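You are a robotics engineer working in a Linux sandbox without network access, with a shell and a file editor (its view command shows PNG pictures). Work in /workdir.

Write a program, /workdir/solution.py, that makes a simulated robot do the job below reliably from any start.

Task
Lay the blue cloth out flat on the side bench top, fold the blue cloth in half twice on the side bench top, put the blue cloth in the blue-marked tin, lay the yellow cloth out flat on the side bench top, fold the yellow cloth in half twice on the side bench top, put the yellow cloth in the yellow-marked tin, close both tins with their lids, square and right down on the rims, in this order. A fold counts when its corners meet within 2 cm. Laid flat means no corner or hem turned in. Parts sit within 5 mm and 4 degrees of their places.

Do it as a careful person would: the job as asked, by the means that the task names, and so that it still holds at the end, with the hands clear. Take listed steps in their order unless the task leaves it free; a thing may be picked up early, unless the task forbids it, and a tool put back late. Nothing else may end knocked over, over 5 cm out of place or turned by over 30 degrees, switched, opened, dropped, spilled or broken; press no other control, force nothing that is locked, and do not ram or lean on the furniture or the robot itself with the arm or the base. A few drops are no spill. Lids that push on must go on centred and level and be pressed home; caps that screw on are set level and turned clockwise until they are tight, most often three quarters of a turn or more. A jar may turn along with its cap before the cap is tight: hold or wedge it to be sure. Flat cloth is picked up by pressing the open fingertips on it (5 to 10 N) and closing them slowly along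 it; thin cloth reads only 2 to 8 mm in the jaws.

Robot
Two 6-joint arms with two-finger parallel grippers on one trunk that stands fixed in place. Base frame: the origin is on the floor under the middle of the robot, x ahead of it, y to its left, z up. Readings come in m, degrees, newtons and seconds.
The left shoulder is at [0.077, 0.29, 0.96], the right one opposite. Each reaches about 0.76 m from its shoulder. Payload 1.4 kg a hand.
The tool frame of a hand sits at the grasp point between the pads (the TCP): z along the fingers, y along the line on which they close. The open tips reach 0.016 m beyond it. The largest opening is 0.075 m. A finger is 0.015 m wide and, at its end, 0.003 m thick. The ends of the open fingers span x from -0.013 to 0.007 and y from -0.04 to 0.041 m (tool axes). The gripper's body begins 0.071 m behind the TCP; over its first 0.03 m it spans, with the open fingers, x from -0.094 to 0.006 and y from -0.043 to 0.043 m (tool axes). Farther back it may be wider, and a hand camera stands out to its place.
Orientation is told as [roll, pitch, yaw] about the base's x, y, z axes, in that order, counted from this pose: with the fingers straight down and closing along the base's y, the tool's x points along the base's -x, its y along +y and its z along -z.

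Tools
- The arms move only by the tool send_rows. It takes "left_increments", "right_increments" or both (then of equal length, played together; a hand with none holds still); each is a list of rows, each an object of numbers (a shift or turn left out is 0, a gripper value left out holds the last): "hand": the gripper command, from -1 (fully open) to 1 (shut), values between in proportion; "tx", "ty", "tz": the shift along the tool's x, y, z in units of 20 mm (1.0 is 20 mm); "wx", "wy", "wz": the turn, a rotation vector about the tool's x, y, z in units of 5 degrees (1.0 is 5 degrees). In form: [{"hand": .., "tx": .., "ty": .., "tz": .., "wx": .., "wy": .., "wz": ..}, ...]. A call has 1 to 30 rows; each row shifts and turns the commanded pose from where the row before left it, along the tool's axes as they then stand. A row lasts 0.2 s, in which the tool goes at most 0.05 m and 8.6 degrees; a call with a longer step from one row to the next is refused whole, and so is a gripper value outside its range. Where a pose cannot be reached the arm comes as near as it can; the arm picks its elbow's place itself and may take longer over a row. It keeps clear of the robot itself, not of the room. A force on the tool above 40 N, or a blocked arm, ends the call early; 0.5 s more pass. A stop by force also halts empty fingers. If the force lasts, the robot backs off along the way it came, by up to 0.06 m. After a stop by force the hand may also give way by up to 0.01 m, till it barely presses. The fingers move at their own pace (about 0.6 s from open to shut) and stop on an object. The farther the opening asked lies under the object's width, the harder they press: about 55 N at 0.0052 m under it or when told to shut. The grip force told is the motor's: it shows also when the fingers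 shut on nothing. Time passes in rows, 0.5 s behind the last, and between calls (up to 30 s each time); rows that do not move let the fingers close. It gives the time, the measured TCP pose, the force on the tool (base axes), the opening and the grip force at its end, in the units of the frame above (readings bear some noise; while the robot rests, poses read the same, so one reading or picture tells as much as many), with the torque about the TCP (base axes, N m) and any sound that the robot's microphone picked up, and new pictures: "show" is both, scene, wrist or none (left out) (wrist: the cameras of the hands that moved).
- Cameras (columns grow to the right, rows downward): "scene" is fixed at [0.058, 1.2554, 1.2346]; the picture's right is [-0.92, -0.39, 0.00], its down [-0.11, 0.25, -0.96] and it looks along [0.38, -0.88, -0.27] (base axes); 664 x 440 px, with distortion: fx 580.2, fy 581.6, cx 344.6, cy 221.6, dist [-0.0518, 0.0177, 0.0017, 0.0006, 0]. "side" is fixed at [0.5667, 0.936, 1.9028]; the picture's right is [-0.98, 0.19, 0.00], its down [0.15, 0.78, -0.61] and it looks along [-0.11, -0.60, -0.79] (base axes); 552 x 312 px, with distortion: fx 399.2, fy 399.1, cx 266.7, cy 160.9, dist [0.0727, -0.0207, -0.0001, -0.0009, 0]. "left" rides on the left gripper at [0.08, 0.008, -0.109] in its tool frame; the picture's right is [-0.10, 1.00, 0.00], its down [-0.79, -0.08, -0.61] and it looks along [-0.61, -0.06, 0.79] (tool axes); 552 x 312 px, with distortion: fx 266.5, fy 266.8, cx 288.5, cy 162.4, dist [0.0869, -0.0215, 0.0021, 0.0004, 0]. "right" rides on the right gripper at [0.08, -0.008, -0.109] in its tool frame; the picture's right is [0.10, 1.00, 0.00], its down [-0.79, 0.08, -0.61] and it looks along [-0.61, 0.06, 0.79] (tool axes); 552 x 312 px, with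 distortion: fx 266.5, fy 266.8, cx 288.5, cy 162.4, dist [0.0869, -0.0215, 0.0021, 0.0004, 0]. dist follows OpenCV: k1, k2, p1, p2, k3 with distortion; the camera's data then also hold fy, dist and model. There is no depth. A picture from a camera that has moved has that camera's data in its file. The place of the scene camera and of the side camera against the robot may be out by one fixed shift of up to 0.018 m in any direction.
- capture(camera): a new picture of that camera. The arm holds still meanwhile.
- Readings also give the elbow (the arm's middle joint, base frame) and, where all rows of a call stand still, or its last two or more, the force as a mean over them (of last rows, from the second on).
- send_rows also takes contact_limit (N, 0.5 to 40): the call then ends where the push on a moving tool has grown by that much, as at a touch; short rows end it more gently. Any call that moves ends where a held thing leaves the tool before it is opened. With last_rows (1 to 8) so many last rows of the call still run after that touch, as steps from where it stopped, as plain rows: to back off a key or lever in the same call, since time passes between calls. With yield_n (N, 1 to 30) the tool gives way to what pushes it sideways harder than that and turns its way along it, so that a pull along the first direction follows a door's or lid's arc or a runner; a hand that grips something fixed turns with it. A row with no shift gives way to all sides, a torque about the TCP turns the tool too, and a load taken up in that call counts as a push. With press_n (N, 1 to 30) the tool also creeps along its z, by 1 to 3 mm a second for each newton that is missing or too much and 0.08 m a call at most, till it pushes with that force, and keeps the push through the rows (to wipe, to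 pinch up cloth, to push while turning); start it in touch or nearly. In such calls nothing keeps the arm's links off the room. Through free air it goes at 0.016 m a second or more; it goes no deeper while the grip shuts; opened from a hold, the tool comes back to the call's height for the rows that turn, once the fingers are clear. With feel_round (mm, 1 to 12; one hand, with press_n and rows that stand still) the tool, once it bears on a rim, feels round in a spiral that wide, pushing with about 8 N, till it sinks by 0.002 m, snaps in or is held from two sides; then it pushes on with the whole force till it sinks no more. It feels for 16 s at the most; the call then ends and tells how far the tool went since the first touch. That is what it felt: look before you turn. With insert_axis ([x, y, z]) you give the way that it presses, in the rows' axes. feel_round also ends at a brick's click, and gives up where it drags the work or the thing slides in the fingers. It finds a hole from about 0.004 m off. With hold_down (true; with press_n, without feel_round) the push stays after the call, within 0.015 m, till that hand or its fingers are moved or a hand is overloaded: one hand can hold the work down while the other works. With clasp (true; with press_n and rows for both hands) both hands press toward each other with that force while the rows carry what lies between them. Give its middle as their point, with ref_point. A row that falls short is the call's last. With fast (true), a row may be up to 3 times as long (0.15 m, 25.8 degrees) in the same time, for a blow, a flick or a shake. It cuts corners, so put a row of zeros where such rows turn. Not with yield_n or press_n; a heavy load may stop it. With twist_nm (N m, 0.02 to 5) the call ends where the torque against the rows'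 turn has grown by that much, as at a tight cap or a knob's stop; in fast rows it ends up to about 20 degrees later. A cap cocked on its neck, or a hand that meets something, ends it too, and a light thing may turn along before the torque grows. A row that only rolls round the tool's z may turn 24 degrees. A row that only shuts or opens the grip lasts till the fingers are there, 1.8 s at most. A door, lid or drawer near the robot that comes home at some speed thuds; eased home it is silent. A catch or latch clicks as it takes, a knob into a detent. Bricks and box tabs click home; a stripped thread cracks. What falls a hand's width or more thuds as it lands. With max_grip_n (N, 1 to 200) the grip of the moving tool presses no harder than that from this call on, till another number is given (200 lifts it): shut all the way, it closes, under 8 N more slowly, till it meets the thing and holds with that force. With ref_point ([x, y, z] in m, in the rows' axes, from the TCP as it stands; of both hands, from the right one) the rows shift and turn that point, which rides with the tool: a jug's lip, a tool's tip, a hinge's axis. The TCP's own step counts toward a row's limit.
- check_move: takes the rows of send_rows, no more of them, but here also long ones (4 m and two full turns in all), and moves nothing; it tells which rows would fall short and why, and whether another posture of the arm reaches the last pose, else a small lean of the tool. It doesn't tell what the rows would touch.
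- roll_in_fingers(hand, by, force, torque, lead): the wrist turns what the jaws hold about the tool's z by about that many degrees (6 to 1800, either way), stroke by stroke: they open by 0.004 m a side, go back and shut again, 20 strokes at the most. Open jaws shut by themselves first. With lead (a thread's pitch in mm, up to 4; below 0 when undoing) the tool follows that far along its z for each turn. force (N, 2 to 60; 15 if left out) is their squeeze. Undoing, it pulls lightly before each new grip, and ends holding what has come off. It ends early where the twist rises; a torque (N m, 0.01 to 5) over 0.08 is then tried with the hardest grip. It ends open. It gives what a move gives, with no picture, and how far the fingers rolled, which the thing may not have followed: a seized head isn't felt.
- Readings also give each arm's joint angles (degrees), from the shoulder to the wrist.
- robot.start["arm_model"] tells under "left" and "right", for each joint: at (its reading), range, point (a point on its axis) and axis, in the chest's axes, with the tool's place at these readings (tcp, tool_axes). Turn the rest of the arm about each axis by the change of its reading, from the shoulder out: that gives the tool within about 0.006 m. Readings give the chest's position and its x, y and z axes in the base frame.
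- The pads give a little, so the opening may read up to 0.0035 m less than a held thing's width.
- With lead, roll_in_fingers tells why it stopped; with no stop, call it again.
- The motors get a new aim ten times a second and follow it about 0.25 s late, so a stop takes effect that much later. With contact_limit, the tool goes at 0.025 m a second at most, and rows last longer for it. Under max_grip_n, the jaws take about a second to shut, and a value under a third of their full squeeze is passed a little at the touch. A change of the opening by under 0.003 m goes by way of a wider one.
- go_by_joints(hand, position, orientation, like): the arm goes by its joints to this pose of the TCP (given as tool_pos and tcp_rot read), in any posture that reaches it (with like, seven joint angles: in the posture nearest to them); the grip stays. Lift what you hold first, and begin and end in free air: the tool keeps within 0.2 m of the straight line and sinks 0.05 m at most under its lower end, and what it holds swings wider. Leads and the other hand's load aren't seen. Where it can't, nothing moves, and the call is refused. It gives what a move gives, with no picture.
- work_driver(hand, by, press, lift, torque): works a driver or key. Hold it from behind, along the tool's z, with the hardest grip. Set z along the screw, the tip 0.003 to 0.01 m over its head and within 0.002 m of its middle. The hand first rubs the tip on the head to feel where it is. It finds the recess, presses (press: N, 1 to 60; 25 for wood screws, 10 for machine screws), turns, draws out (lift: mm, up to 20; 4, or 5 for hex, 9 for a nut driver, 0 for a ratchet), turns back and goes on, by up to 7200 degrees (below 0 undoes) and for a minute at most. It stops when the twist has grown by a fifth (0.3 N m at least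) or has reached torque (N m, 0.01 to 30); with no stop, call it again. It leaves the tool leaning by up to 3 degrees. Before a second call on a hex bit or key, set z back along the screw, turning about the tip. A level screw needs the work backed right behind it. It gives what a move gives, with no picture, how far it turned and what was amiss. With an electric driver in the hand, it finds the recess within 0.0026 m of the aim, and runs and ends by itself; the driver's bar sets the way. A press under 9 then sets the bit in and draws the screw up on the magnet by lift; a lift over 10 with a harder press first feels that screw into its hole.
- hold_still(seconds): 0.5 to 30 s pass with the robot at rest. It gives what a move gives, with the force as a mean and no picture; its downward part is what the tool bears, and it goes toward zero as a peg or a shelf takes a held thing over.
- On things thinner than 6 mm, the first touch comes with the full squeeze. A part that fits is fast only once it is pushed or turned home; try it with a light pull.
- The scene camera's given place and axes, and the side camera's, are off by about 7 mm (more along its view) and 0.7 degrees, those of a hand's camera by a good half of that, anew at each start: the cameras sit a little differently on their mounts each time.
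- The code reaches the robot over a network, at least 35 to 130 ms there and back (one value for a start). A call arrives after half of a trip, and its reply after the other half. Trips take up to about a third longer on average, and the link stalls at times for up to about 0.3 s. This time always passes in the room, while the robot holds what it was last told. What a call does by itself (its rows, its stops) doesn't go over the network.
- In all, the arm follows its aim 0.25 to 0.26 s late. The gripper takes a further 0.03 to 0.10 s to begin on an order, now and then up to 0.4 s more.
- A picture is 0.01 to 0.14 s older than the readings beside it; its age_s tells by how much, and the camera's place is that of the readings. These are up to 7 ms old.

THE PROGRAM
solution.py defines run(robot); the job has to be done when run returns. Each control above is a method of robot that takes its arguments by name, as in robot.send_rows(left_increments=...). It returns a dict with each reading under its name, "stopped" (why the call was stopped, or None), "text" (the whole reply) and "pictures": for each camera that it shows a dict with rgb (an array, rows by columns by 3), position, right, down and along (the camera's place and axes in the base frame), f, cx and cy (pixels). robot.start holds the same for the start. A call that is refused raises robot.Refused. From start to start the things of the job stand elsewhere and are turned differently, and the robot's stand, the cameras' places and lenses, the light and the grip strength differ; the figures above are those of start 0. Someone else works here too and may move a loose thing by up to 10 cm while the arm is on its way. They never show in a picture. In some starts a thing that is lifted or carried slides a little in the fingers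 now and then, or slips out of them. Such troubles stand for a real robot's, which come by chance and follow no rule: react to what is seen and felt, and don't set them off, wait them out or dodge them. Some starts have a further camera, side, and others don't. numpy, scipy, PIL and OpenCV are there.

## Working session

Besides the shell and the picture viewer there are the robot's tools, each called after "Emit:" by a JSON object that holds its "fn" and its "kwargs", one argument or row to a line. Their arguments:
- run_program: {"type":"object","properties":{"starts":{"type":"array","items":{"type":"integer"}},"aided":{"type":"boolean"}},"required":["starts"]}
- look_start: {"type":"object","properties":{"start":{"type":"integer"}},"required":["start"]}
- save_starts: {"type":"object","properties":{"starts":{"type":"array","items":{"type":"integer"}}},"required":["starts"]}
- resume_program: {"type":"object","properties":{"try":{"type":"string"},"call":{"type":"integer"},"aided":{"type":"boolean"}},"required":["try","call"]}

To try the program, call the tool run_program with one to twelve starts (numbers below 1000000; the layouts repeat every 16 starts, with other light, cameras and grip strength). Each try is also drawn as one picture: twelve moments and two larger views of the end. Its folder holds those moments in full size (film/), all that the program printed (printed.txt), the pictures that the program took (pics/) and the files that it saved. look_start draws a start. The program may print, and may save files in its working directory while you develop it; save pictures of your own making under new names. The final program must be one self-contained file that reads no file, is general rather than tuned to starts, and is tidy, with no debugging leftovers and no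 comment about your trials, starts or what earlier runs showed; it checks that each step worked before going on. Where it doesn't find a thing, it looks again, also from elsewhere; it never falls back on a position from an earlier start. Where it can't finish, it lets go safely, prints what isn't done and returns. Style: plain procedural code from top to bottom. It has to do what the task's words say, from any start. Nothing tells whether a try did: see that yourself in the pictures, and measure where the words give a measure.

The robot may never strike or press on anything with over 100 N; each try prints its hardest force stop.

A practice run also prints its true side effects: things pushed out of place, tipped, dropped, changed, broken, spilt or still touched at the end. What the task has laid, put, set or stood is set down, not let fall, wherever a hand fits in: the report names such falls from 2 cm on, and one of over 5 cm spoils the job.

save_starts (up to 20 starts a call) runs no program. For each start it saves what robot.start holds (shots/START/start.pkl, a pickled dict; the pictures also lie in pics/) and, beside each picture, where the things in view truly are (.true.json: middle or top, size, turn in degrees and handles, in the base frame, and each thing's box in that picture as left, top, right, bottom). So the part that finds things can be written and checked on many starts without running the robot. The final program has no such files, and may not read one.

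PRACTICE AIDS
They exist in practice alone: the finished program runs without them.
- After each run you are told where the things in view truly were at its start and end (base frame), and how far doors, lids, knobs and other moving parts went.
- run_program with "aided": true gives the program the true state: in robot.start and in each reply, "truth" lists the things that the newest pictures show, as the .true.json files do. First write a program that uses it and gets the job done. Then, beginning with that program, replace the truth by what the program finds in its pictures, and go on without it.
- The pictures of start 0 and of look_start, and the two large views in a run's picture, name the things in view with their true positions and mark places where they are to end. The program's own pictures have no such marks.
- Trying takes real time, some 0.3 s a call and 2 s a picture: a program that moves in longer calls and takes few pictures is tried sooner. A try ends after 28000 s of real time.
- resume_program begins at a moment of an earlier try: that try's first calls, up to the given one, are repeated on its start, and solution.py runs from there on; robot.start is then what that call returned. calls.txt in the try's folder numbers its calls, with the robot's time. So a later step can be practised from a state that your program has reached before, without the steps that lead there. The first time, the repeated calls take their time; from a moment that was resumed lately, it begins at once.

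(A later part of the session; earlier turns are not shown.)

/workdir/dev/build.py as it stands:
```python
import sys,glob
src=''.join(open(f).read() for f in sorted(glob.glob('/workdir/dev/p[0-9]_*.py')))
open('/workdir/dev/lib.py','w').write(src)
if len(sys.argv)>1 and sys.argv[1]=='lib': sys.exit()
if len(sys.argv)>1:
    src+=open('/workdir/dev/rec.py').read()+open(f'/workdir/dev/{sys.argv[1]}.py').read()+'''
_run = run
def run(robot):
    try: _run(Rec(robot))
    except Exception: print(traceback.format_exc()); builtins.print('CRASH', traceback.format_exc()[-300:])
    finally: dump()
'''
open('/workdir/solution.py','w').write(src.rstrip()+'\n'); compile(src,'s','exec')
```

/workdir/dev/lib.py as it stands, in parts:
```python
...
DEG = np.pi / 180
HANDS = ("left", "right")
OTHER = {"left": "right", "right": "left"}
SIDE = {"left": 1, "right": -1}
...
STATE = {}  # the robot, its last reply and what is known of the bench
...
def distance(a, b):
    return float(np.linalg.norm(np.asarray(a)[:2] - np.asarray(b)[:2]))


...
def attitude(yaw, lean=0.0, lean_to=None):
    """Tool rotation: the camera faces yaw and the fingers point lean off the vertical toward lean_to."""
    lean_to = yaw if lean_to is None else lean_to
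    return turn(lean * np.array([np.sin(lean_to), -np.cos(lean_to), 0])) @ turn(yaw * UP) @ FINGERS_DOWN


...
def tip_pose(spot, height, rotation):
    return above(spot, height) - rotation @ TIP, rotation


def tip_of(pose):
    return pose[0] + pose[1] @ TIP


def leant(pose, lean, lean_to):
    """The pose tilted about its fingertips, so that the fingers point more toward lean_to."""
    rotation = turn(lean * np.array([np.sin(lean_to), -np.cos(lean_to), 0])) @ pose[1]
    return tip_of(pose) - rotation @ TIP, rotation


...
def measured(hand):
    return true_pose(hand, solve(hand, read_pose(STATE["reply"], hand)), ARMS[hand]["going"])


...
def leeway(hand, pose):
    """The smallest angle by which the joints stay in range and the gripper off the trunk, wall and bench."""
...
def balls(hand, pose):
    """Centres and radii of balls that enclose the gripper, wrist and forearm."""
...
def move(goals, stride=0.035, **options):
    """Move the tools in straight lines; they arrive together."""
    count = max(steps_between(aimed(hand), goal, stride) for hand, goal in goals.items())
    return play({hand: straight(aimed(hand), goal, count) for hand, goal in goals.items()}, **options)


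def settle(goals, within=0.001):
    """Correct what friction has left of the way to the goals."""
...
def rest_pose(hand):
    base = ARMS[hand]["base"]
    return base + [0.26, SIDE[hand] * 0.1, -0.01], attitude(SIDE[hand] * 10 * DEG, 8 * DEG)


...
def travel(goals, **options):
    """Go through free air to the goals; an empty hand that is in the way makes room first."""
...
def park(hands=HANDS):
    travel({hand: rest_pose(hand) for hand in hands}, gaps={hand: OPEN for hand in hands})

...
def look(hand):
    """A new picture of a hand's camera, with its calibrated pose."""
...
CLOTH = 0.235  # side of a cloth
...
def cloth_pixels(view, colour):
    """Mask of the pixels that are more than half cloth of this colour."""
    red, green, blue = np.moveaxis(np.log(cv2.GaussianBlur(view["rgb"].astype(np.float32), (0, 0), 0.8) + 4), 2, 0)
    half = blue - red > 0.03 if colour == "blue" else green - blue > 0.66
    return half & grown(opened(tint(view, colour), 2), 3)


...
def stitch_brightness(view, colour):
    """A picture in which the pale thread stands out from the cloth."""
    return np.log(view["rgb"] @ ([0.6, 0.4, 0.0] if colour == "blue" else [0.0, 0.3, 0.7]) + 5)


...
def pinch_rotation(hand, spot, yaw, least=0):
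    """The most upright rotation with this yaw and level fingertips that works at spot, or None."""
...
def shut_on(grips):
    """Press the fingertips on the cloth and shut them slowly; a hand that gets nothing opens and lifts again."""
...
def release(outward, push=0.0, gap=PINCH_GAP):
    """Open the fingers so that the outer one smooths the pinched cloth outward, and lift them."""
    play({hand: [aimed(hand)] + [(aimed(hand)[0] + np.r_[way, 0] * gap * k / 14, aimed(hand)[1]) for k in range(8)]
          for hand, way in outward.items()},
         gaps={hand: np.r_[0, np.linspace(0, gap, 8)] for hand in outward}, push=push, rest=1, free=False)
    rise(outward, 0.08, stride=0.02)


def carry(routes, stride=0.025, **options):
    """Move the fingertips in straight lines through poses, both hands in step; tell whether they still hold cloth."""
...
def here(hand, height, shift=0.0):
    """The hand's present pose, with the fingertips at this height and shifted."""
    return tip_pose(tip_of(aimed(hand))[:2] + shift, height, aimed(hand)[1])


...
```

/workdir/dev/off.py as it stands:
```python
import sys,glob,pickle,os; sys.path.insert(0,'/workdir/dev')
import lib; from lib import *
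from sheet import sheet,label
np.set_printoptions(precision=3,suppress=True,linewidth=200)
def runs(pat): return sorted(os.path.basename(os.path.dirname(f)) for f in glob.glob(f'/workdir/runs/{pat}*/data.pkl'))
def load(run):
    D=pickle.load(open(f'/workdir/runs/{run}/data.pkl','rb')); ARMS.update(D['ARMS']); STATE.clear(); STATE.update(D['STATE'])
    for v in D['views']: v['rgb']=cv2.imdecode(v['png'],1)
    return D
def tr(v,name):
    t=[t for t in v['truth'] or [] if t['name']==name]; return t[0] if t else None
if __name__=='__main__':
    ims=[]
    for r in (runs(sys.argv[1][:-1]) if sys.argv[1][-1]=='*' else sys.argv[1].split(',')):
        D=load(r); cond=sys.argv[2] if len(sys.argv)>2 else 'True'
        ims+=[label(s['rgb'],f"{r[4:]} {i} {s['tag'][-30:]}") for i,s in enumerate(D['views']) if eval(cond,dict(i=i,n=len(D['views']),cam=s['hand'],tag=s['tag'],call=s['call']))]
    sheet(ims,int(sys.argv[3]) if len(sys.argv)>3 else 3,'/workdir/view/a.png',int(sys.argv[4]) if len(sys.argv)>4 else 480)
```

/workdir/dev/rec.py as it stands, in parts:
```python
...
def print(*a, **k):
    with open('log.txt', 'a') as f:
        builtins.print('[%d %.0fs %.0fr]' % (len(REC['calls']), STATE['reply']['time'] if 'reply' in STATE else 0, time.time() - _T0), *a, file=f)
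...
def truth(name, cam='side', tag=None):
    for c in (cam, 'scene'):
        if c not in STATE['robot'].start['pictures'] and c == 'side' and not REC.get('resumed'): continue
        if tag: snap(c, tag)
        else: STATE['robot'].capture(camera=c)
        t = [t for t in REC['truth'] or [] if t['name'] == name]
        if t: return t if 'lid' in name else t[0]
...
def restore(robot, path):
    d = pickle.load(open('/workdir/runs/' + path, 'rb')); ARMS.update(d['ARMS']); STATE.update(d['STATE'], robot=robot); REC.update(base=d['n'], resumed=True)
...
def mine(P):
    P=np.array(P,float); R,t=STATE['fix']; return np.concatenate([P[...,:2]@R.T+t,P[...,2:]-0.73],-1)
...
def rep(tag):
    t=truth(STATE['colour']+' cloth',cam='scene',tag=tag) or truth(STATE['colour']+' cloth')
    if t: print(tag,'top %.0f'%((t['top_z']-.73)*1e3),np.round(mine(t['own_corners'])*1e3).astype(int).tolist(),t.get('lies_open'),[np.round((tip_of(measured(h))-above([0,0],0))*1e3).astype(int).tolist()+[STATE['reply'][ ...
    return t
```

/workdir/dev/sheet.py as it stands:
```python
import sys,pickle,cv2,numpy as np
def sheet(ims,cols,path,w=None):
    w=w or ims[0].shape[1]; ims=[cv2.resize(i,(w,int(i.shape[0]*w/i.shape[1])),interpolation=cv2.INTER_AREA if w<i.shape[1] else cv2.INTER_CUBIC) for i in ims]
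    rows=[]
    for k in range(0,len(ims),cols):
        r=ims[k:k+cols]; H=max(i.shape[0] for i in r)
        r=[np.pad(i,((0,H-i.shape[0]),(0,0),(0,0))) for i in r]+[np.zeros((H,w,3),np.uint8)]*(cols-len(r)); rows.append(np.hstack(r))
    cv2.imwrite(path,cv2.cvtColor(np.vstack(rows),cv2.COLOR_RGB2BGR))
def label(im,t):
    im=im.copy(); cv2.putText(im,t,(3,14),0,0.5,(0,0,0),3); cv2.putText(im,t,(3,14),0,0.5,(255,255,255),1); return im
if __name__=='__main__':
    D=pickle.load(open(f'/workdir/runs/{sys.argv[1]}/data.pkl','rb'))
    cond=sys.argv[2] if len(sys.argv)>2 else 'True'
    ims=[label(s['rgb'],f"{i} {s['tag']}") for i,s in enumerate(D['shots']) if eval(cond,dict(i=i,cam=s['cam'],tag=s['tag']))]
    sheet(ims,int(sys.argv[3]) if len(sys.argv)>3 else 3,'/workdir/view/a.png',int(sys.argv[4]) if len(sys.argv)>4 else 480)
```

```bash
cd /workdir; dev/L 019 . 260; grep MARK runs/019*/log.txt;  python3 dev/off.py '019*' "(tag in ('hang','half','over','rel') or ('survey' in tag and i%3==0))" 4 450
```

```text
== 019_start2
[1] True
[2] hang top 246 [[452, 210, 213], [463, -16, 228], [442, -35, 31], [452, 192, 29]] 0.11 [[449, 192, 224, 0.0018], [451, -19, 231, 0.0021]]
[3] True
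[4] half top 93 [[305, 209, 69], [315, -17, 77], [421, -38, 15], [435, 191, 11]] 0.55 [[300, 192, 82, 0.0018], [302, -19, 84, 0.0016]]
[8] True
[9] over top 19 [[397, 209, 1], [406, -18, 5], [421, -39, 13], [437, 187, 19]] 0.5 [[386, 193, 5, 0.0018], [391, -19, 8, 0.0016]]
[15] released top 16 [[424, 206, 6], [411, -26, 2], [423, -39, 11], [444, 191, 5]] 0.51 []
[28] [[307.0, -41.0], [426.0, -47.0], [444.0, 198.0], [325.0, 208.0]]
[29] fold1 top 16 [[424, 206, 6], [411, -26, 2], [423, -39, 11], [444, 191, 5]] 0.51 []
[7 400s 84r] MARK half 224
[12 405s 94r] MARK over 229
[31 437s 121r] MARK fold1 248
```

View /workdir/view/a.png

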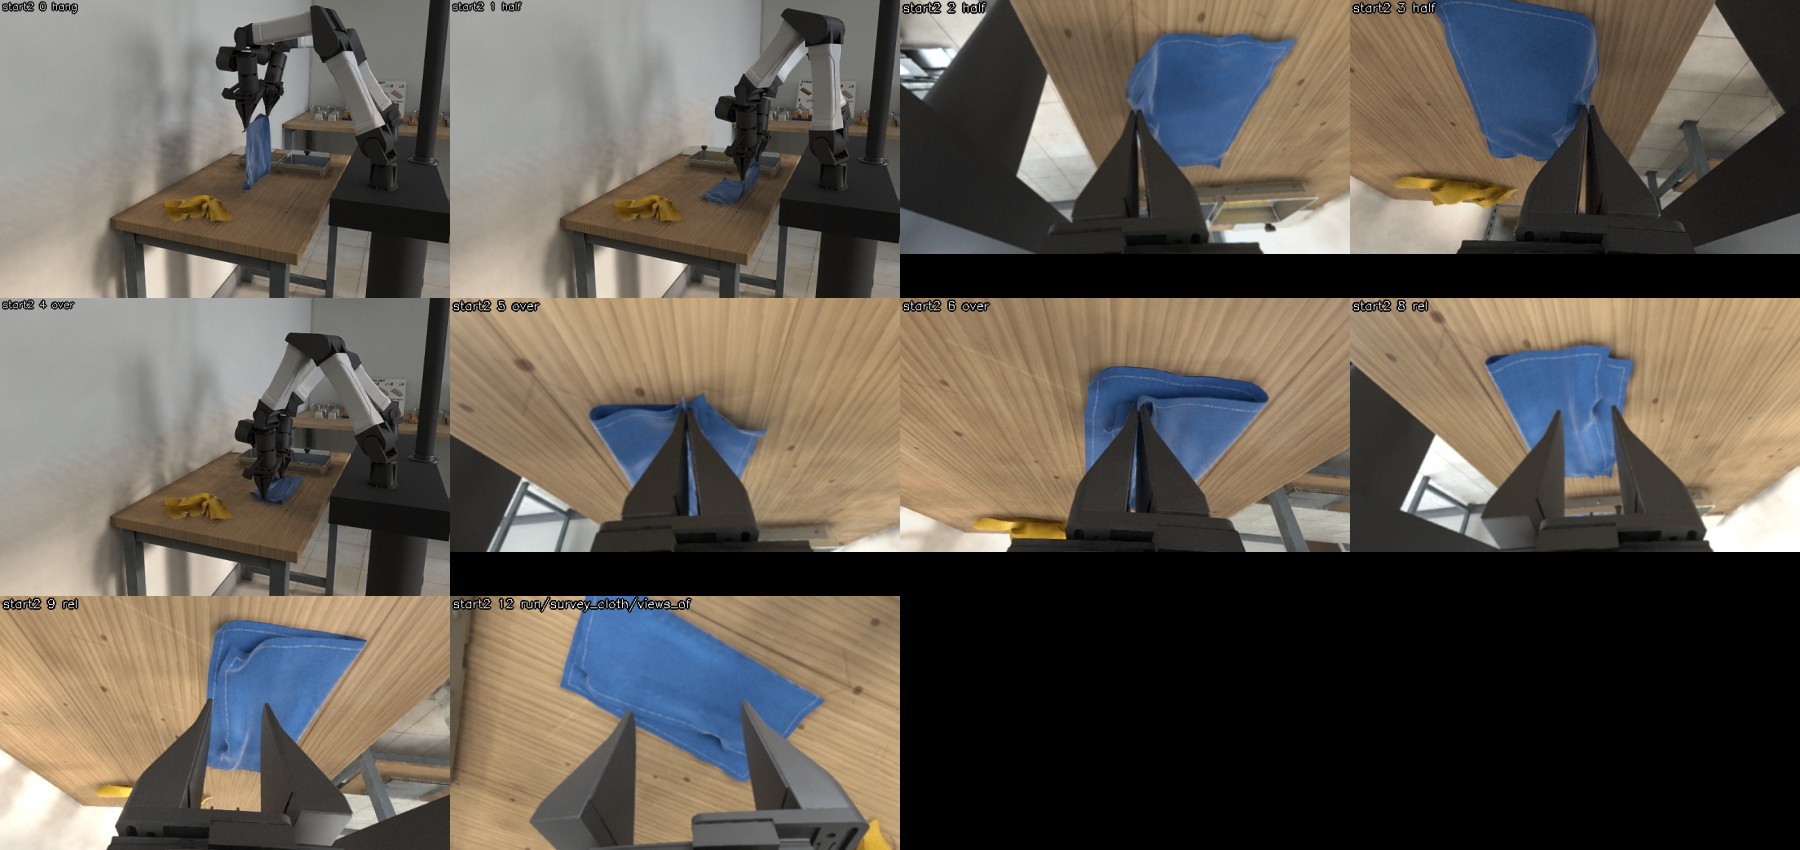

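```bash
cd /workdir
cat > dev/x_scoop.py <<'E'

def test(hand,ks,out,gap,roll=0,follow=0.7,inset=0.012,push=7):
    global PINCH_PUSH
    PINCH_PUSH=push
    c=mine(truth('blue cloth')['own_corners'])[list(ks)]; s=SIDE[hand]
    edge=np.array([c[:,0].min()-inset,s*(s*c[:,1]).max()]); outer=edge+[0,s*out]; inner=outer-[0,s*gap]; spot=(outer+inner)/2
    R=pinch_rotation(hand,spot,0); R=leant((np.zeros(3),R),roll*DEG,-s*np.pi/2)[1]
    g=dict(bite=[outer,inner],rotation=R,gap=gap,follow=follow,target=edge,yaw=0)
    print('TEST',hand,out,gap,roll,follow,np.round(c*1e3).astype(int).tolist())
    travel({hand:tip_pose(spot,0.08,R)},gaps={hand:gap}); low={hand:tip_pose(spot,0.02,R)}; move(low,stride=0.015,rest=2); settle(low,0.002); look(hand,'pre')
    if not shut_on({hand:g}):
        look(hand,'pinched')
        carry({hand:[here(hand,0.045,[0,-s*0.005])]},stride=0.012,rest=2); rep('up'); look(hand,'up')
        carry({hand:[here(hand,0.003,[0,s*0.005])]},stride=0.012,free=False); release({hand:np.array([0,s*follow])},push=3,gap=gap)
    look(hand,'after'); park([hand])
def run(robot):
    restore(robot,'019_start2/mark_248.pkl')
    test('right',(1,2),-0.006,0.04)
    test('left',(0,3),0.008,0.055)
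    test('right',(1,2),0.008,0.05)
    test('left',(0,3),0.008,0.045,push=10,follow=0)
E
python3 dev/build.py x_scoop
```

```text
(no output)
```

Emit:
{"fn": "resume_program", "kwargs": {
  "try": "019_start2",
  "call": 248,
  "aided": true
}}

```text
start 2: the program ran to its end; ended at 563 s after 68 calls; force stops 0; side effects: none; picture: runs/020_start2/film.png
truly, at the start (base frame, m): blue cloth middle [0.307, 0.226, 0.745], its own corners [[0.269, 0.335, 0.731], [0.321, 0.257, 0.731], [0.359, 0.08, 0.731], [0.24, 0.247, 0.733]], 42% lying open; side bench top top [0.484, -0.04, 0.73], turned -90.0 degrees; blue-marked tin top [0.354, -0.22, 0.733], turned -90.0 degrees; yellow cloth middle [0.537, 0.342, 0.744], its own corners [[0.426, 0.349, 0.731], [0.479, 0.336, 0.731], [0.64, 0.364, 0.731], [0.564, 0.425, 0.731]], 31% lying open; yellow-marked tin top [0.536, -0.22, 0.733], turned -90.0 degrees; square tin lid middle [0.396, -0.425, 0.747], turned -178.0 degrees; square tin lid middle [0.645, -0.42, 0.747], turned 7.0 degrees; strapped tin pair middle [0.445, -0.22, 0.75], turned -90.0 degrees
truly, at the end (base frame, m): blue cloth middle [0.409, 0.062, 0.736], its own corners [[0.445, 0.158, 0.756], [0.452, -0.013, 0.732], [0.474, -0.022, 0.745], [0.474, 0.153, 0.738]], 45% lying open; side bench top top [0.484, -0.04, 0.73], turned -90.0 degrees; blue-marked tin top [0.354, -0.22, 0.733], turned -90.0 degrees; yellow cloth middle [0.537, 0.342, 0.744], its own corners [[0.426, 0.349, 0.731], [0.479, 0.336, 0.731], [0.64, 0.364, 0.731], [0.564, 0.425, 0.731]], 31% lying open; yellow-marked tin top [0.536, -0.22, 0.733], turned -90.0 degrees; square tin lid middle [0.396, -0.425, 0.747], turned -178.0 degrees; square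 tin lid middle [0.645, -0.42, 0.747], turned 7.0 degrees; strapped tin pair middle [0.445, -0.22, 0.75], turned -90.0 degrees
```

```bash
cd /workdir; dev/L 020 . 260;  python3 dev/off.py '020*' "cam!='scene'" 4 450
```

```text
== 020_start2
[1] TEST right -0.006 0.04 0 0.7 [[411, -26, 2], [423, -39, 11]]
[8] pinch right [ 0.4 -0.04] yaw 0 lean 0 corner 2 off 14 F 7 gap 2.1
[11] up top 67 [[423, 197, 6], [410, 5, 46], [400, -27, 50], [444, 183, 4]] 0.42 [[397, 5, 43, 0.0021]]
[18] TEST left 0.008 0.055 0 0.7 [[424, 197, 6], [445, 182, 4]]
[26] pinch left [0.41 0.2 ] yaw 0 lean 0 corner 0 off 33 F 8 gap 2.3
[29] up top 77 [[421, 157, 77], [431, -5, 2], [447, -26, 12], [434, 158, 74]] 0.44 [[411, 153, 43, 0.0023]]
[36] TEST right 0.008 0.05 0 0.7 [[431, -6, 2], [448, -26, 12]]
[43] pinch right [ 0.42 -0.03] yaw 0 lean 0 corner 1 off 27 F 8 gap 3.1
[46] up top 72 [[428, 202, 19], [430, 13, 48], [455, 9, 52], [435, 201, 12]] 0.43 [[422, 13, 45, 0.0031]]
[53] TEST left 0.008 0.045 0 0 [[437, 165, 17], [461, 155, 5]]
[59] pinch left [0.42 0.17] yaw 0 lean 0 corner 0 off 13 F 13 gap 2.1
[62] up top 73 [[431, 146, 73], [444, -9, 2], [465, -19, 15], [458, 147, 59]] 0.43 [[425, 142, 44, 0.0021]]
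```

View /workdir/view/a.png

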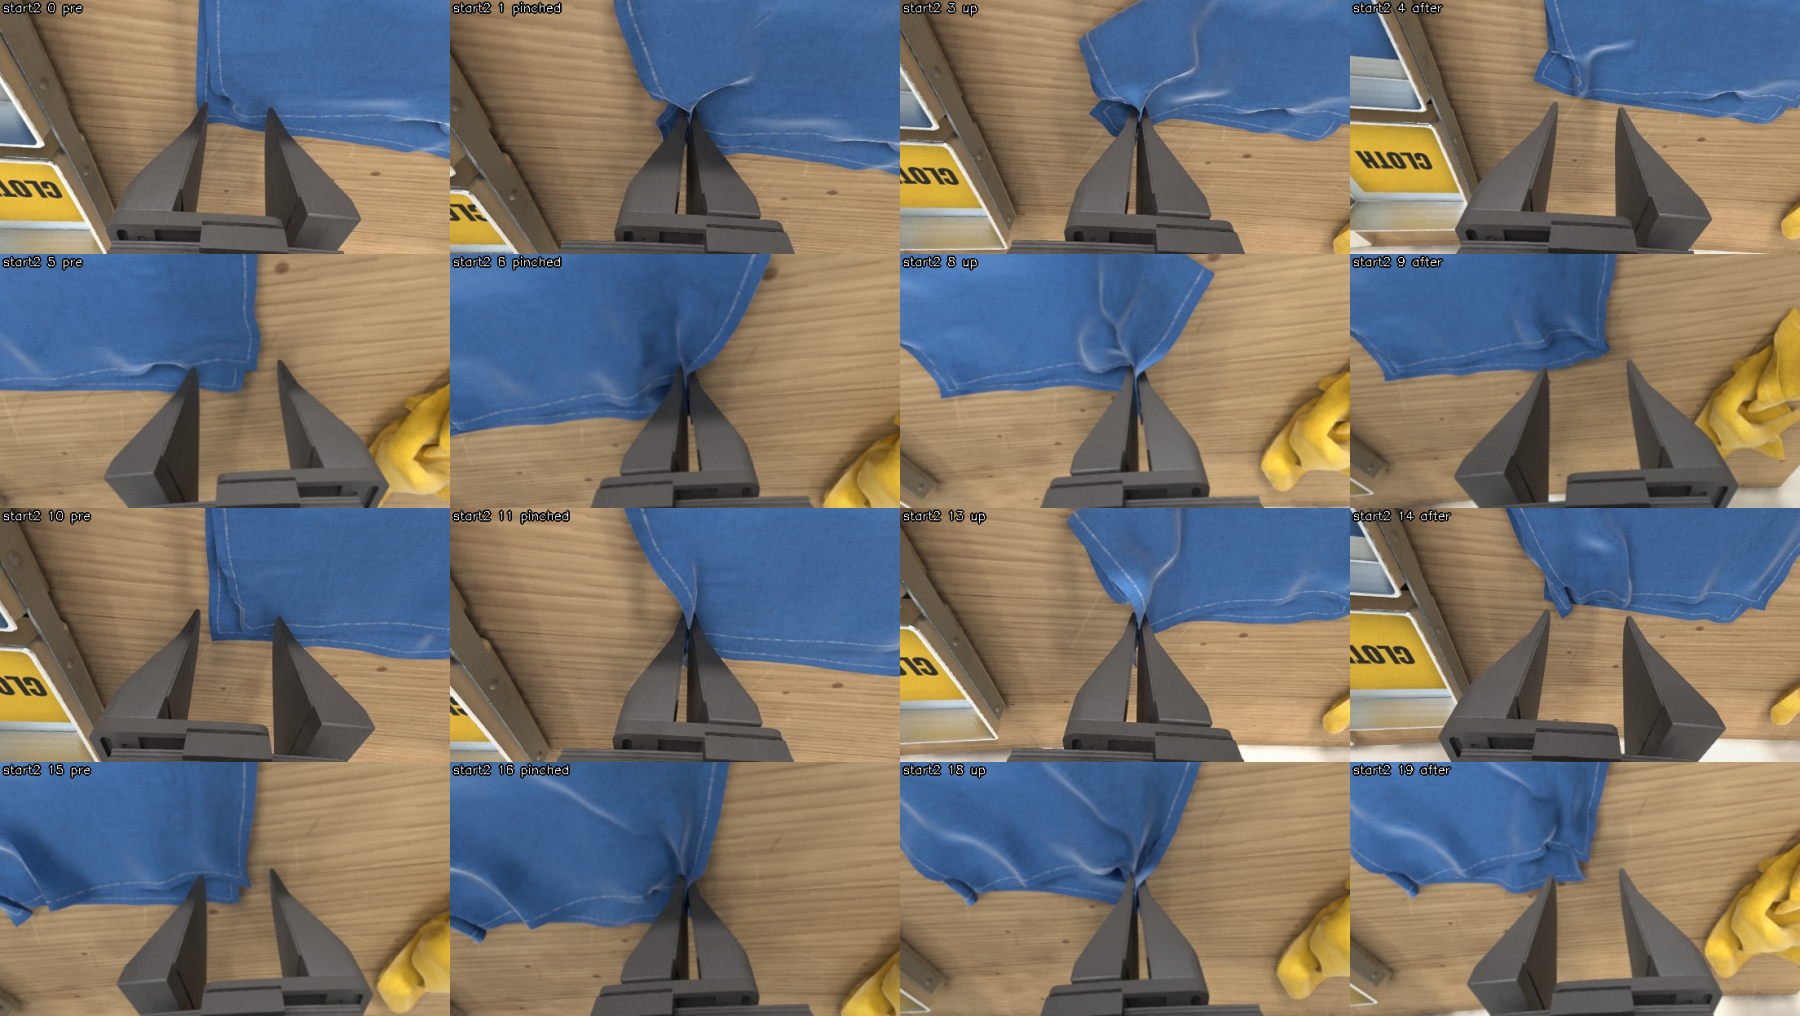

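```bash
cd /workdir
cat > dev/x_scoop.py <<'E'

def run(robot):
    restore(robot,'011_start2/mark_185.pkl')
    for depth,gap,lean,follow,roll in ((0.025,0.037,15,0.5,0),(0.018,0.03,15,0,0),(0.03,0.042,15,0,6),(0.025,0.037,15,0.5,0)):
        c=mine(truth('blue cloth')['own_corners']); grips={}; print('TEST',depth,gap,lean,follow,roll)
        for hand,k in (('left',0),('right',1)):
            s=SIDE[hand]; edge=c[k,:2]-[0,s*0.014]; inner=edge-[depth,0]; outer=inner+[gap,0]; spot=(inner+outer)/2
            R=leant((np.zeros(3),pinch_rotation(hand,spot,-s*np.pi/2,lean)),roll*DEG,np.pi)[1]
            grips[hand]=dict(bite=[outer,inner],rotation=R,gap=gap,follow=follow,target=edge,yaw=-s*np.pi/2)
            travel({hand:tip_pose(spot,0.08,R)},gaps={hand:gap}); low={hand:tip_pose(spot,0.02,R)}; move(low,stride=0.015,rest=2); settle(low,0.002)
        miss=shut_on(grips); rep('pinched'); [look(h,'pinched') for h in HANDS]
        if miss:
            held=[h for h in HANDS if h not in miss]
            if held: release({h:np.array([.5,0]) for h in held},push=2)
            continue
        w=distance(*(tip_of(measured(h)) for h in HANDS))+0.006; y=0.085; L=CLOTH-0.025
        def row(x,z): return {h:tip_pose([x,y+SIDE[h]*w/2],z,attitude(-SIDE[h]*np.pi/2,15*DEG)) for h in HANDS}
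        def go(*rows,**k): return carry({h:[row(*r)[h] for r in rows] for h in HANDS},free=False,**k)
        print(go((.455,.04),(.38,.13),(.29,L+.01),stride=0.025,rest=4)); rep('hang')
        print(go((.33,L-.04),(.455,.02),(.465,.004),stride=0.02,rest=2)); rep('over')
        release({h:np.array([1.,0]) for h in HANDS},push=2); rep('released'); [look(h,'rel') for h in HANDS]
E
python3 dev/build.py x_scoop
```

```text
(no output)
```

Emit:
{"fn": "resume_program", "kwargs": {
  "try": "011_start2",
  "call": 185,
  "aided": true
}}

```text
start 2: the program ran to its end; ended at 496 s after 93 calls; force stops 0; side effects: none; picture: runs/021_start2/film.png
truly, at the start (base frame, m): blue cloth middle [0.307, 0.226, 0.745], its own corners [[0.269, 0.335, 0.731], [0.321, 0.257, 0.731], [0.359, 0.08, 0.731], [0.24, 0.247, 0.733]], 42% lying open; side bench top top [0.484, -0.04, 0.73], turned -90.0 degrees; blue-marked tin top [0.354, -0.22, 0.733], turned -90.0 degrees; yellow cloth middle [0.537, 0.342, 0.744], its own corners [[0.426, 0.349, 0.731], [0.479, 0.336, 0.731], [0.64, 0.364, 0.731], [0.564, 0.425, 0.731]], 31% lying open; yellow-marked tin top [0.536, -0.22, 0.733], turned -90.0 degrees; square tin lid middle [0.396, -0.425, 0.747], turned -178.0 degrees; square tin lid middle [0.645, -0.42, 0.747], turned 7.0 degrees; strapped tin pair middle [0.445, -0.22, 0.75], turned -90.0 degrees
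truly, at the end (base frame, m): blue cloth middle [0.411, 0.061, 0.733], its own corners [[0.477, 0.189, 0.731], [0.502, -0.032, 0.731], [0.315, -0.069, 0.731], [0.295, 0.165, 0.732]], 81% lying open; side bench top top [0.484, -0.04, 0.73], turned -90.0 degrees; blue-marked tin top [0.354, -0.22, 0.733], turned -90.0 degrees; yellow cloth middle [0.537, 0.342, 0.744], its own corners [[0.426, 0.349, 0.731], [0.479, 0.336, 0.731], [0.64, 0.364, 0.731], [0.564, 0.425, 0.731]], 31% lying open; yellow-marked tin top [0.536, -0.22, 0.733], turned -90.0 degrees; square tin lid middle [0.396, -0.425, 0.747], turned -178.0 degrees; square tin lid middle [0.645, -0.42, 0.747], turned 7.0 degrees; strapped tin pair middle [0.445, -0.22, 0.75], turned -90.0 degrees
```

```bash
cd /workdir; dev/L 021 . 200;  python3 dev/off.py '021*' "cam!='scene'" 4 400
```

```text
== 021_start2
[1] TEST 0.025 0.037 15 0.5 0
[11] pinch left [0.48 0.19] yaw -90 lean 15 corner 0 off 18 F 5 gap 0.0
[12] pinch right [ 0.5 -0.02] yaw 90 lean 18 corner 1 off 21 F 5 gap 1.8
[15] pinched top 16 [[486, 205, 1], [481, -32, 2], [269, -48, 1], [264, 181, 2]] 0.93 [[480, -18, -2, 0.0018]]
[20] TEST 0.018 0.03 15 0 0
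[31] pinch left [0.49 0.19] yaw -90 lean 15 corner 0 off 12 F 11 gap 2.1
[32] pinch right [ 0.5 -0.02] yaw 90 lean 18 corner 1 off 14 F 9 gap 1.8
[33] pinched top 18 [[477, 199, 0], [486, -32, 1], [273, -44, 1], [272, 187, 2]] 0.91 [[479, 193, -1, 0.0021], [486, -19, -2, 0.0018]]
[36] True
[37] hang top 240 [[289, 200, 221], [287, -32, 225], [277, -30, 9], [292, 195, 17]] 0.13 [[293, 193, 223, 0.0021], [289, -21, 226, 0.0018]]
[38] True
[39] over top 25 [[465, 200, 2], [469, -33, 11], [273, -34, 1], [282, 196, 2]] 0.81 [[466, 194, 2, 0.0021], [469, -21, 8, 0.0018]]
[42] released top 15 [[483, 203, 3], [481, -34, 1], [272, -33, 1], [284, 198, 2]] 0.88 []
[45] TEST 0.03 0.042 15 0 6
[56] pinch left [0.48 0.19] yaw -90 lean 16 corner 0 off 11 F 10 gap 2.1
[57] pinch right [ 0.48 -0.02] yaw 90 lean 16 corner 1 off 13 F 9 gap 1.8
[58] pinched top 25 [[480, 200, 7], [481, -33, 6], [285, -36, 1], [293, 200, 2]] 0.84 [[481, 188, -1, 0.0021], [480, -20, -2, 0.0018]]
[61] True
[62] hang top 245 [[288, 202, 232], [288, -32, 228], [277, -34, 22], [299, 197, 33]] 0.12 [[293, 189, 227, 0.0021], [290, -21, 224, 0.0018]]
[63] True
[64] over top 31 [[464, 203, 11], [466, -34, 16], [284, -38, 1], [297, 197, 2]] 0.76 [[465, 192, 5, 0.0021], [466, -22, 9, 0.0018]]
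[67] released top 17 [[496, 199, 1], [482, -35, 1], [284, -37, 1], [298, 198, 2]] 0.81 []
[70] TEST 0.025 0.037 15 0.5 0
[80] pinch left [0.5 0.19] yaw -90 lean 15 corner 0 off 17 F 4 gap 1.3
[81] pinch right [ 0.48 -0.02] yaw 90 lean 15 corner 1 off 6 F 5 gap 2.1
[82] pinched top 17 [[480, 191, 0], [477, -25, 0], [286, -41, 1], [299, 195, 2]] 0.8 [[481, 185, 0, 0.0013], [468, -23, -2, 0.0021]]
[85] True
[86] hang top 235 [[288, 199, 222], [295, -23, 213], [285, -60, 34], [288, 173, 12]] 0.11 [[292, 192, 224, 0.0013], [290, -22, 220, 0.0021]]
[87] True
[88] over top 20 [[462, 197, 4], [474, -27, 1], [311, -66, 1], [286, 169, 1]] 0.74 [[463, 191, 5, 0.0013], [465, -25, 4, 0.0021]]
[91] released top 19 [[468, 192, 1], [493, -29, 1], [306, -66, 1], [286, 168, 2]] 0.81 []
```

View /workdir/view/a.png

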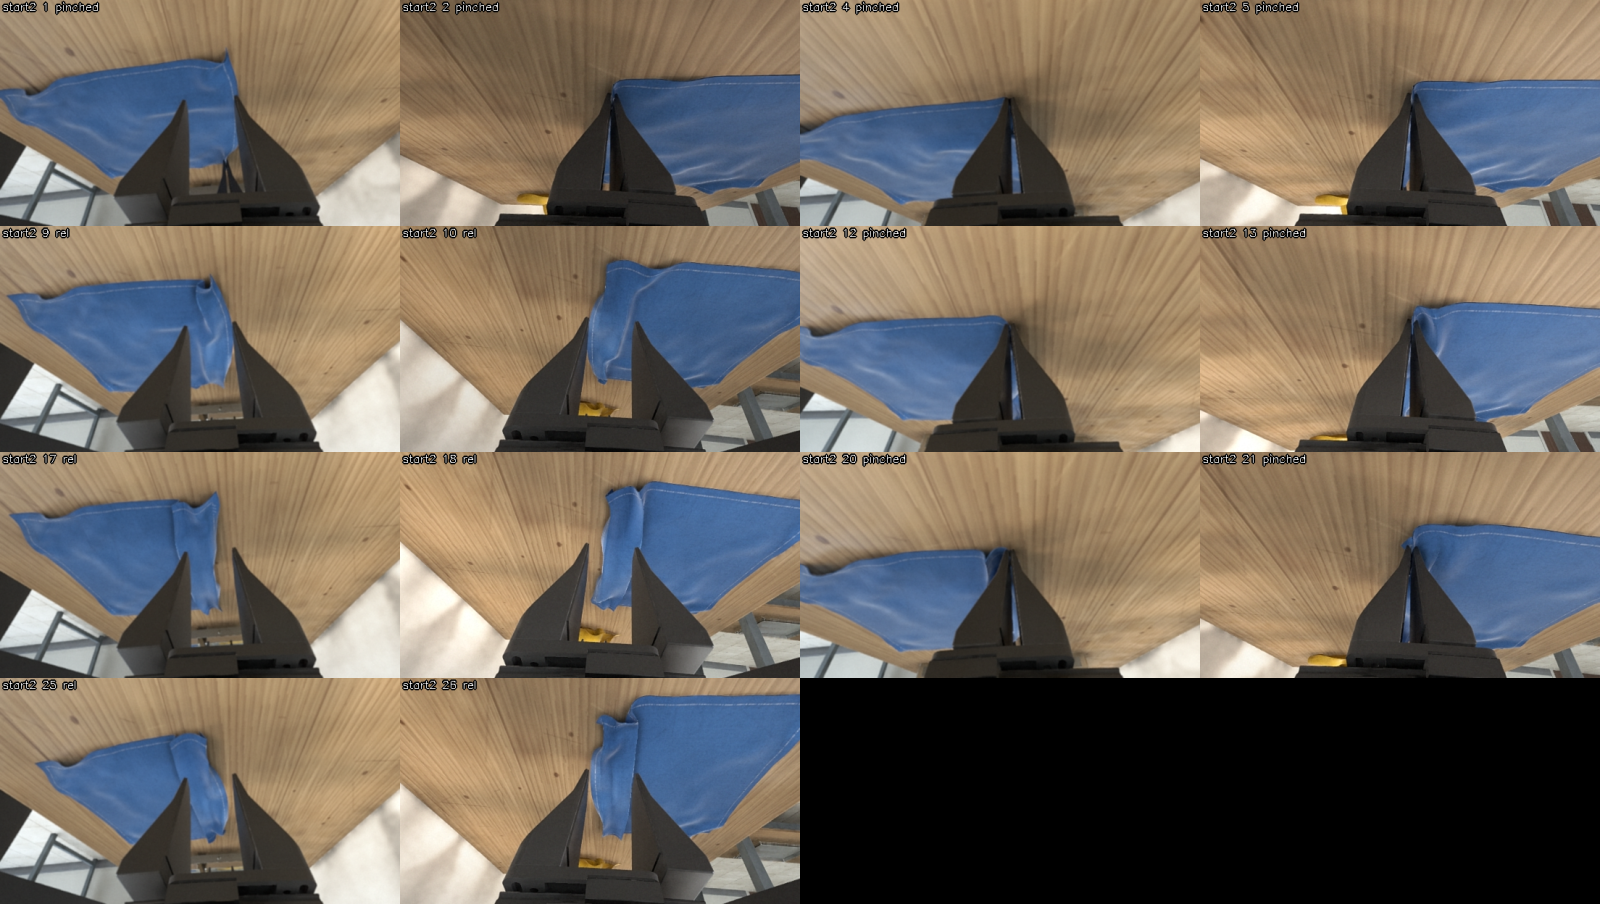

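```bash
cd /workdir
cd dev; python3 - <<'E'
from off import *
ims=[]
for r in ['011_start1','011_start3','011_start9','011_start15']:
    D=load(r); V=[v for v in D['views'] if v['hand']=='left' and ('survey' in v['tag'] or 'pinch' in v['tag'])]
    V.sort(key=lambda v:-cloth_pixels(v,'yellow').sum())
    for v in V[:1]+V[5:6]:
        m=cloth_pixels(v,'yellow'); ys,xs=np.nonzero(m); cx=int(np.clip(xs.mean(),156,552-156))
        b=stitch_brightness(v,'yellow').astype(np.float32); e=cv2.GaussianBlur(b,(0,0),0.8)-cv2.medianBlur(cv2.medianBlur(b,5),5)
        ims+=[label(v['rgb'][:,cx-156:cx+156].copy(),r[4:]),np.dstack([np.clip(100+e*1500,0,255).astype(np.uint8)]*3)[:,cx-156:cx+156].copy()]
sheet(ims,4,'/workdir/view/a.png',420)
E
```

```text
(no output)
```

View /workdir/view/a.png

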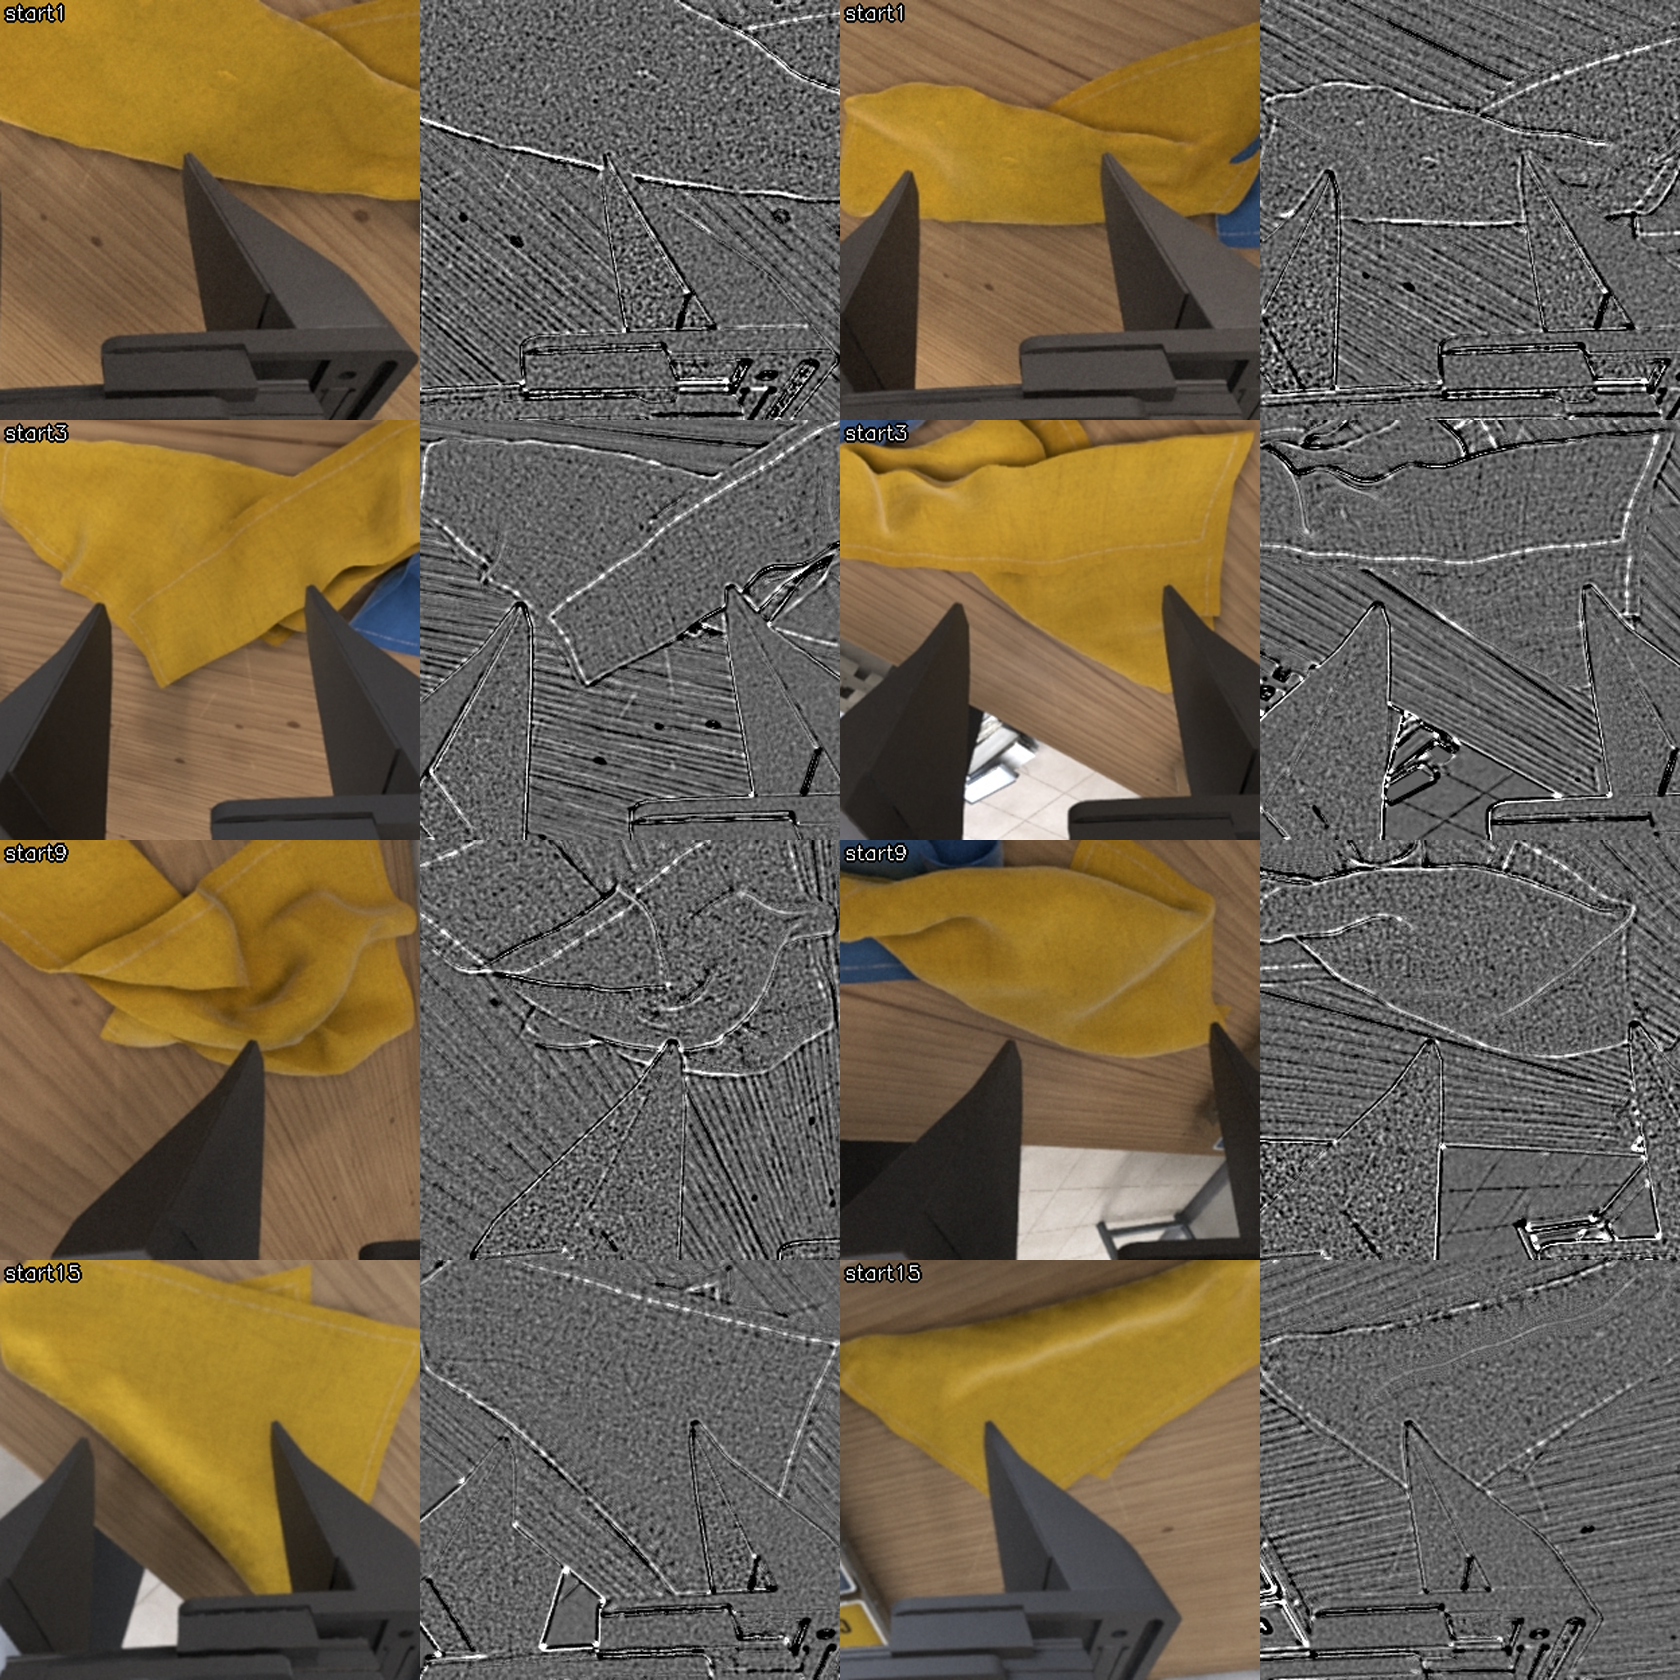

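```bash
cd /workdir/dev; cat > t_a.py <<'E'
from off import *
D=load('019_start2'); STATE['tins']={'blue':np.array([.35,-.9]),'yellow':np.array([.53,-.9])}
def opts(hand,spots):
    out=[]
    for yaw in range(-180,180,15):
        for lean in range(-24,37,6):
            R=attitude(yaw*DEG,lean*DEG); P=[tip_pose(s,h,R) for s,h in spots]
            if all(leeway(hand,p)>DEG for p in P): out.append((yaw,lean,np.array([balls(hand,p)[0] for p in P])))
    return out
r=balls('left',rest_pose('left'))[1]
for y0 in (-0.04,0.1):
  for near in HANDS:
    xs={near:0.325,OTHER[near]:0.415}
    O={h:opts(h,[([xs[h],y0+dy],z) for dy,z in ((0.11,0),(0,0.11))]) for h in HANDS}
    res=[]
    for a in O['left']:
        for b in O['right']:
            c=(np.linalg.norm(a[2][:,:,None]-b[2][:,None],axis=3)-r[:,None]-r).min()
            if c>0.03: res.append((abs(a[1])+abs(b[1]),a[:2],b[:2],round(c,3)))
    print(y0,'near:',near,len(res)); print('  ',[tuple(x[1:3])+(float(x[3]),) for x in sorted(res)[:9]])
E
python3 t_a.py
```

```text
-0.04 near: left 4
   [((-165, -24), (-60, 0), 0.03), ((15, 30), (-60, -24), 0.035), ((30, 36), (-60, -18), 0.034), ((30, 36), (-60, -24), 0.038)]
-0.04 near: right 9
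   [((75, -12), (150, -24), 0.034), ((75, -12), (165, -24), 0.036), ((75, -18), (135, -24), 0.032), ((75, -18), (165, -24), 0.03), ((75, -24), (135, -24), 0.032), ((60, -24), (-15, 30), 0.035), ((60, -18), (-30, 36), 0.034), ((60, -24), (-30, 36), 0.038), ((75, -24), (-30, 36), 0.032)]
0.1 near: left 0
   []
0.1 near: right 7
   [((90, -12), (30, 36), 0.031), ((75, -18), (60, 36), 0.032), ((90, -18), (30, 36), 0.036), ((90, -18), (45, 36), 0.031), ((90, -24), (30, 36), 0.035), ((90, -24), (45, 36), 0.032), ((90, -24), (60, 36), 0.033)]
```

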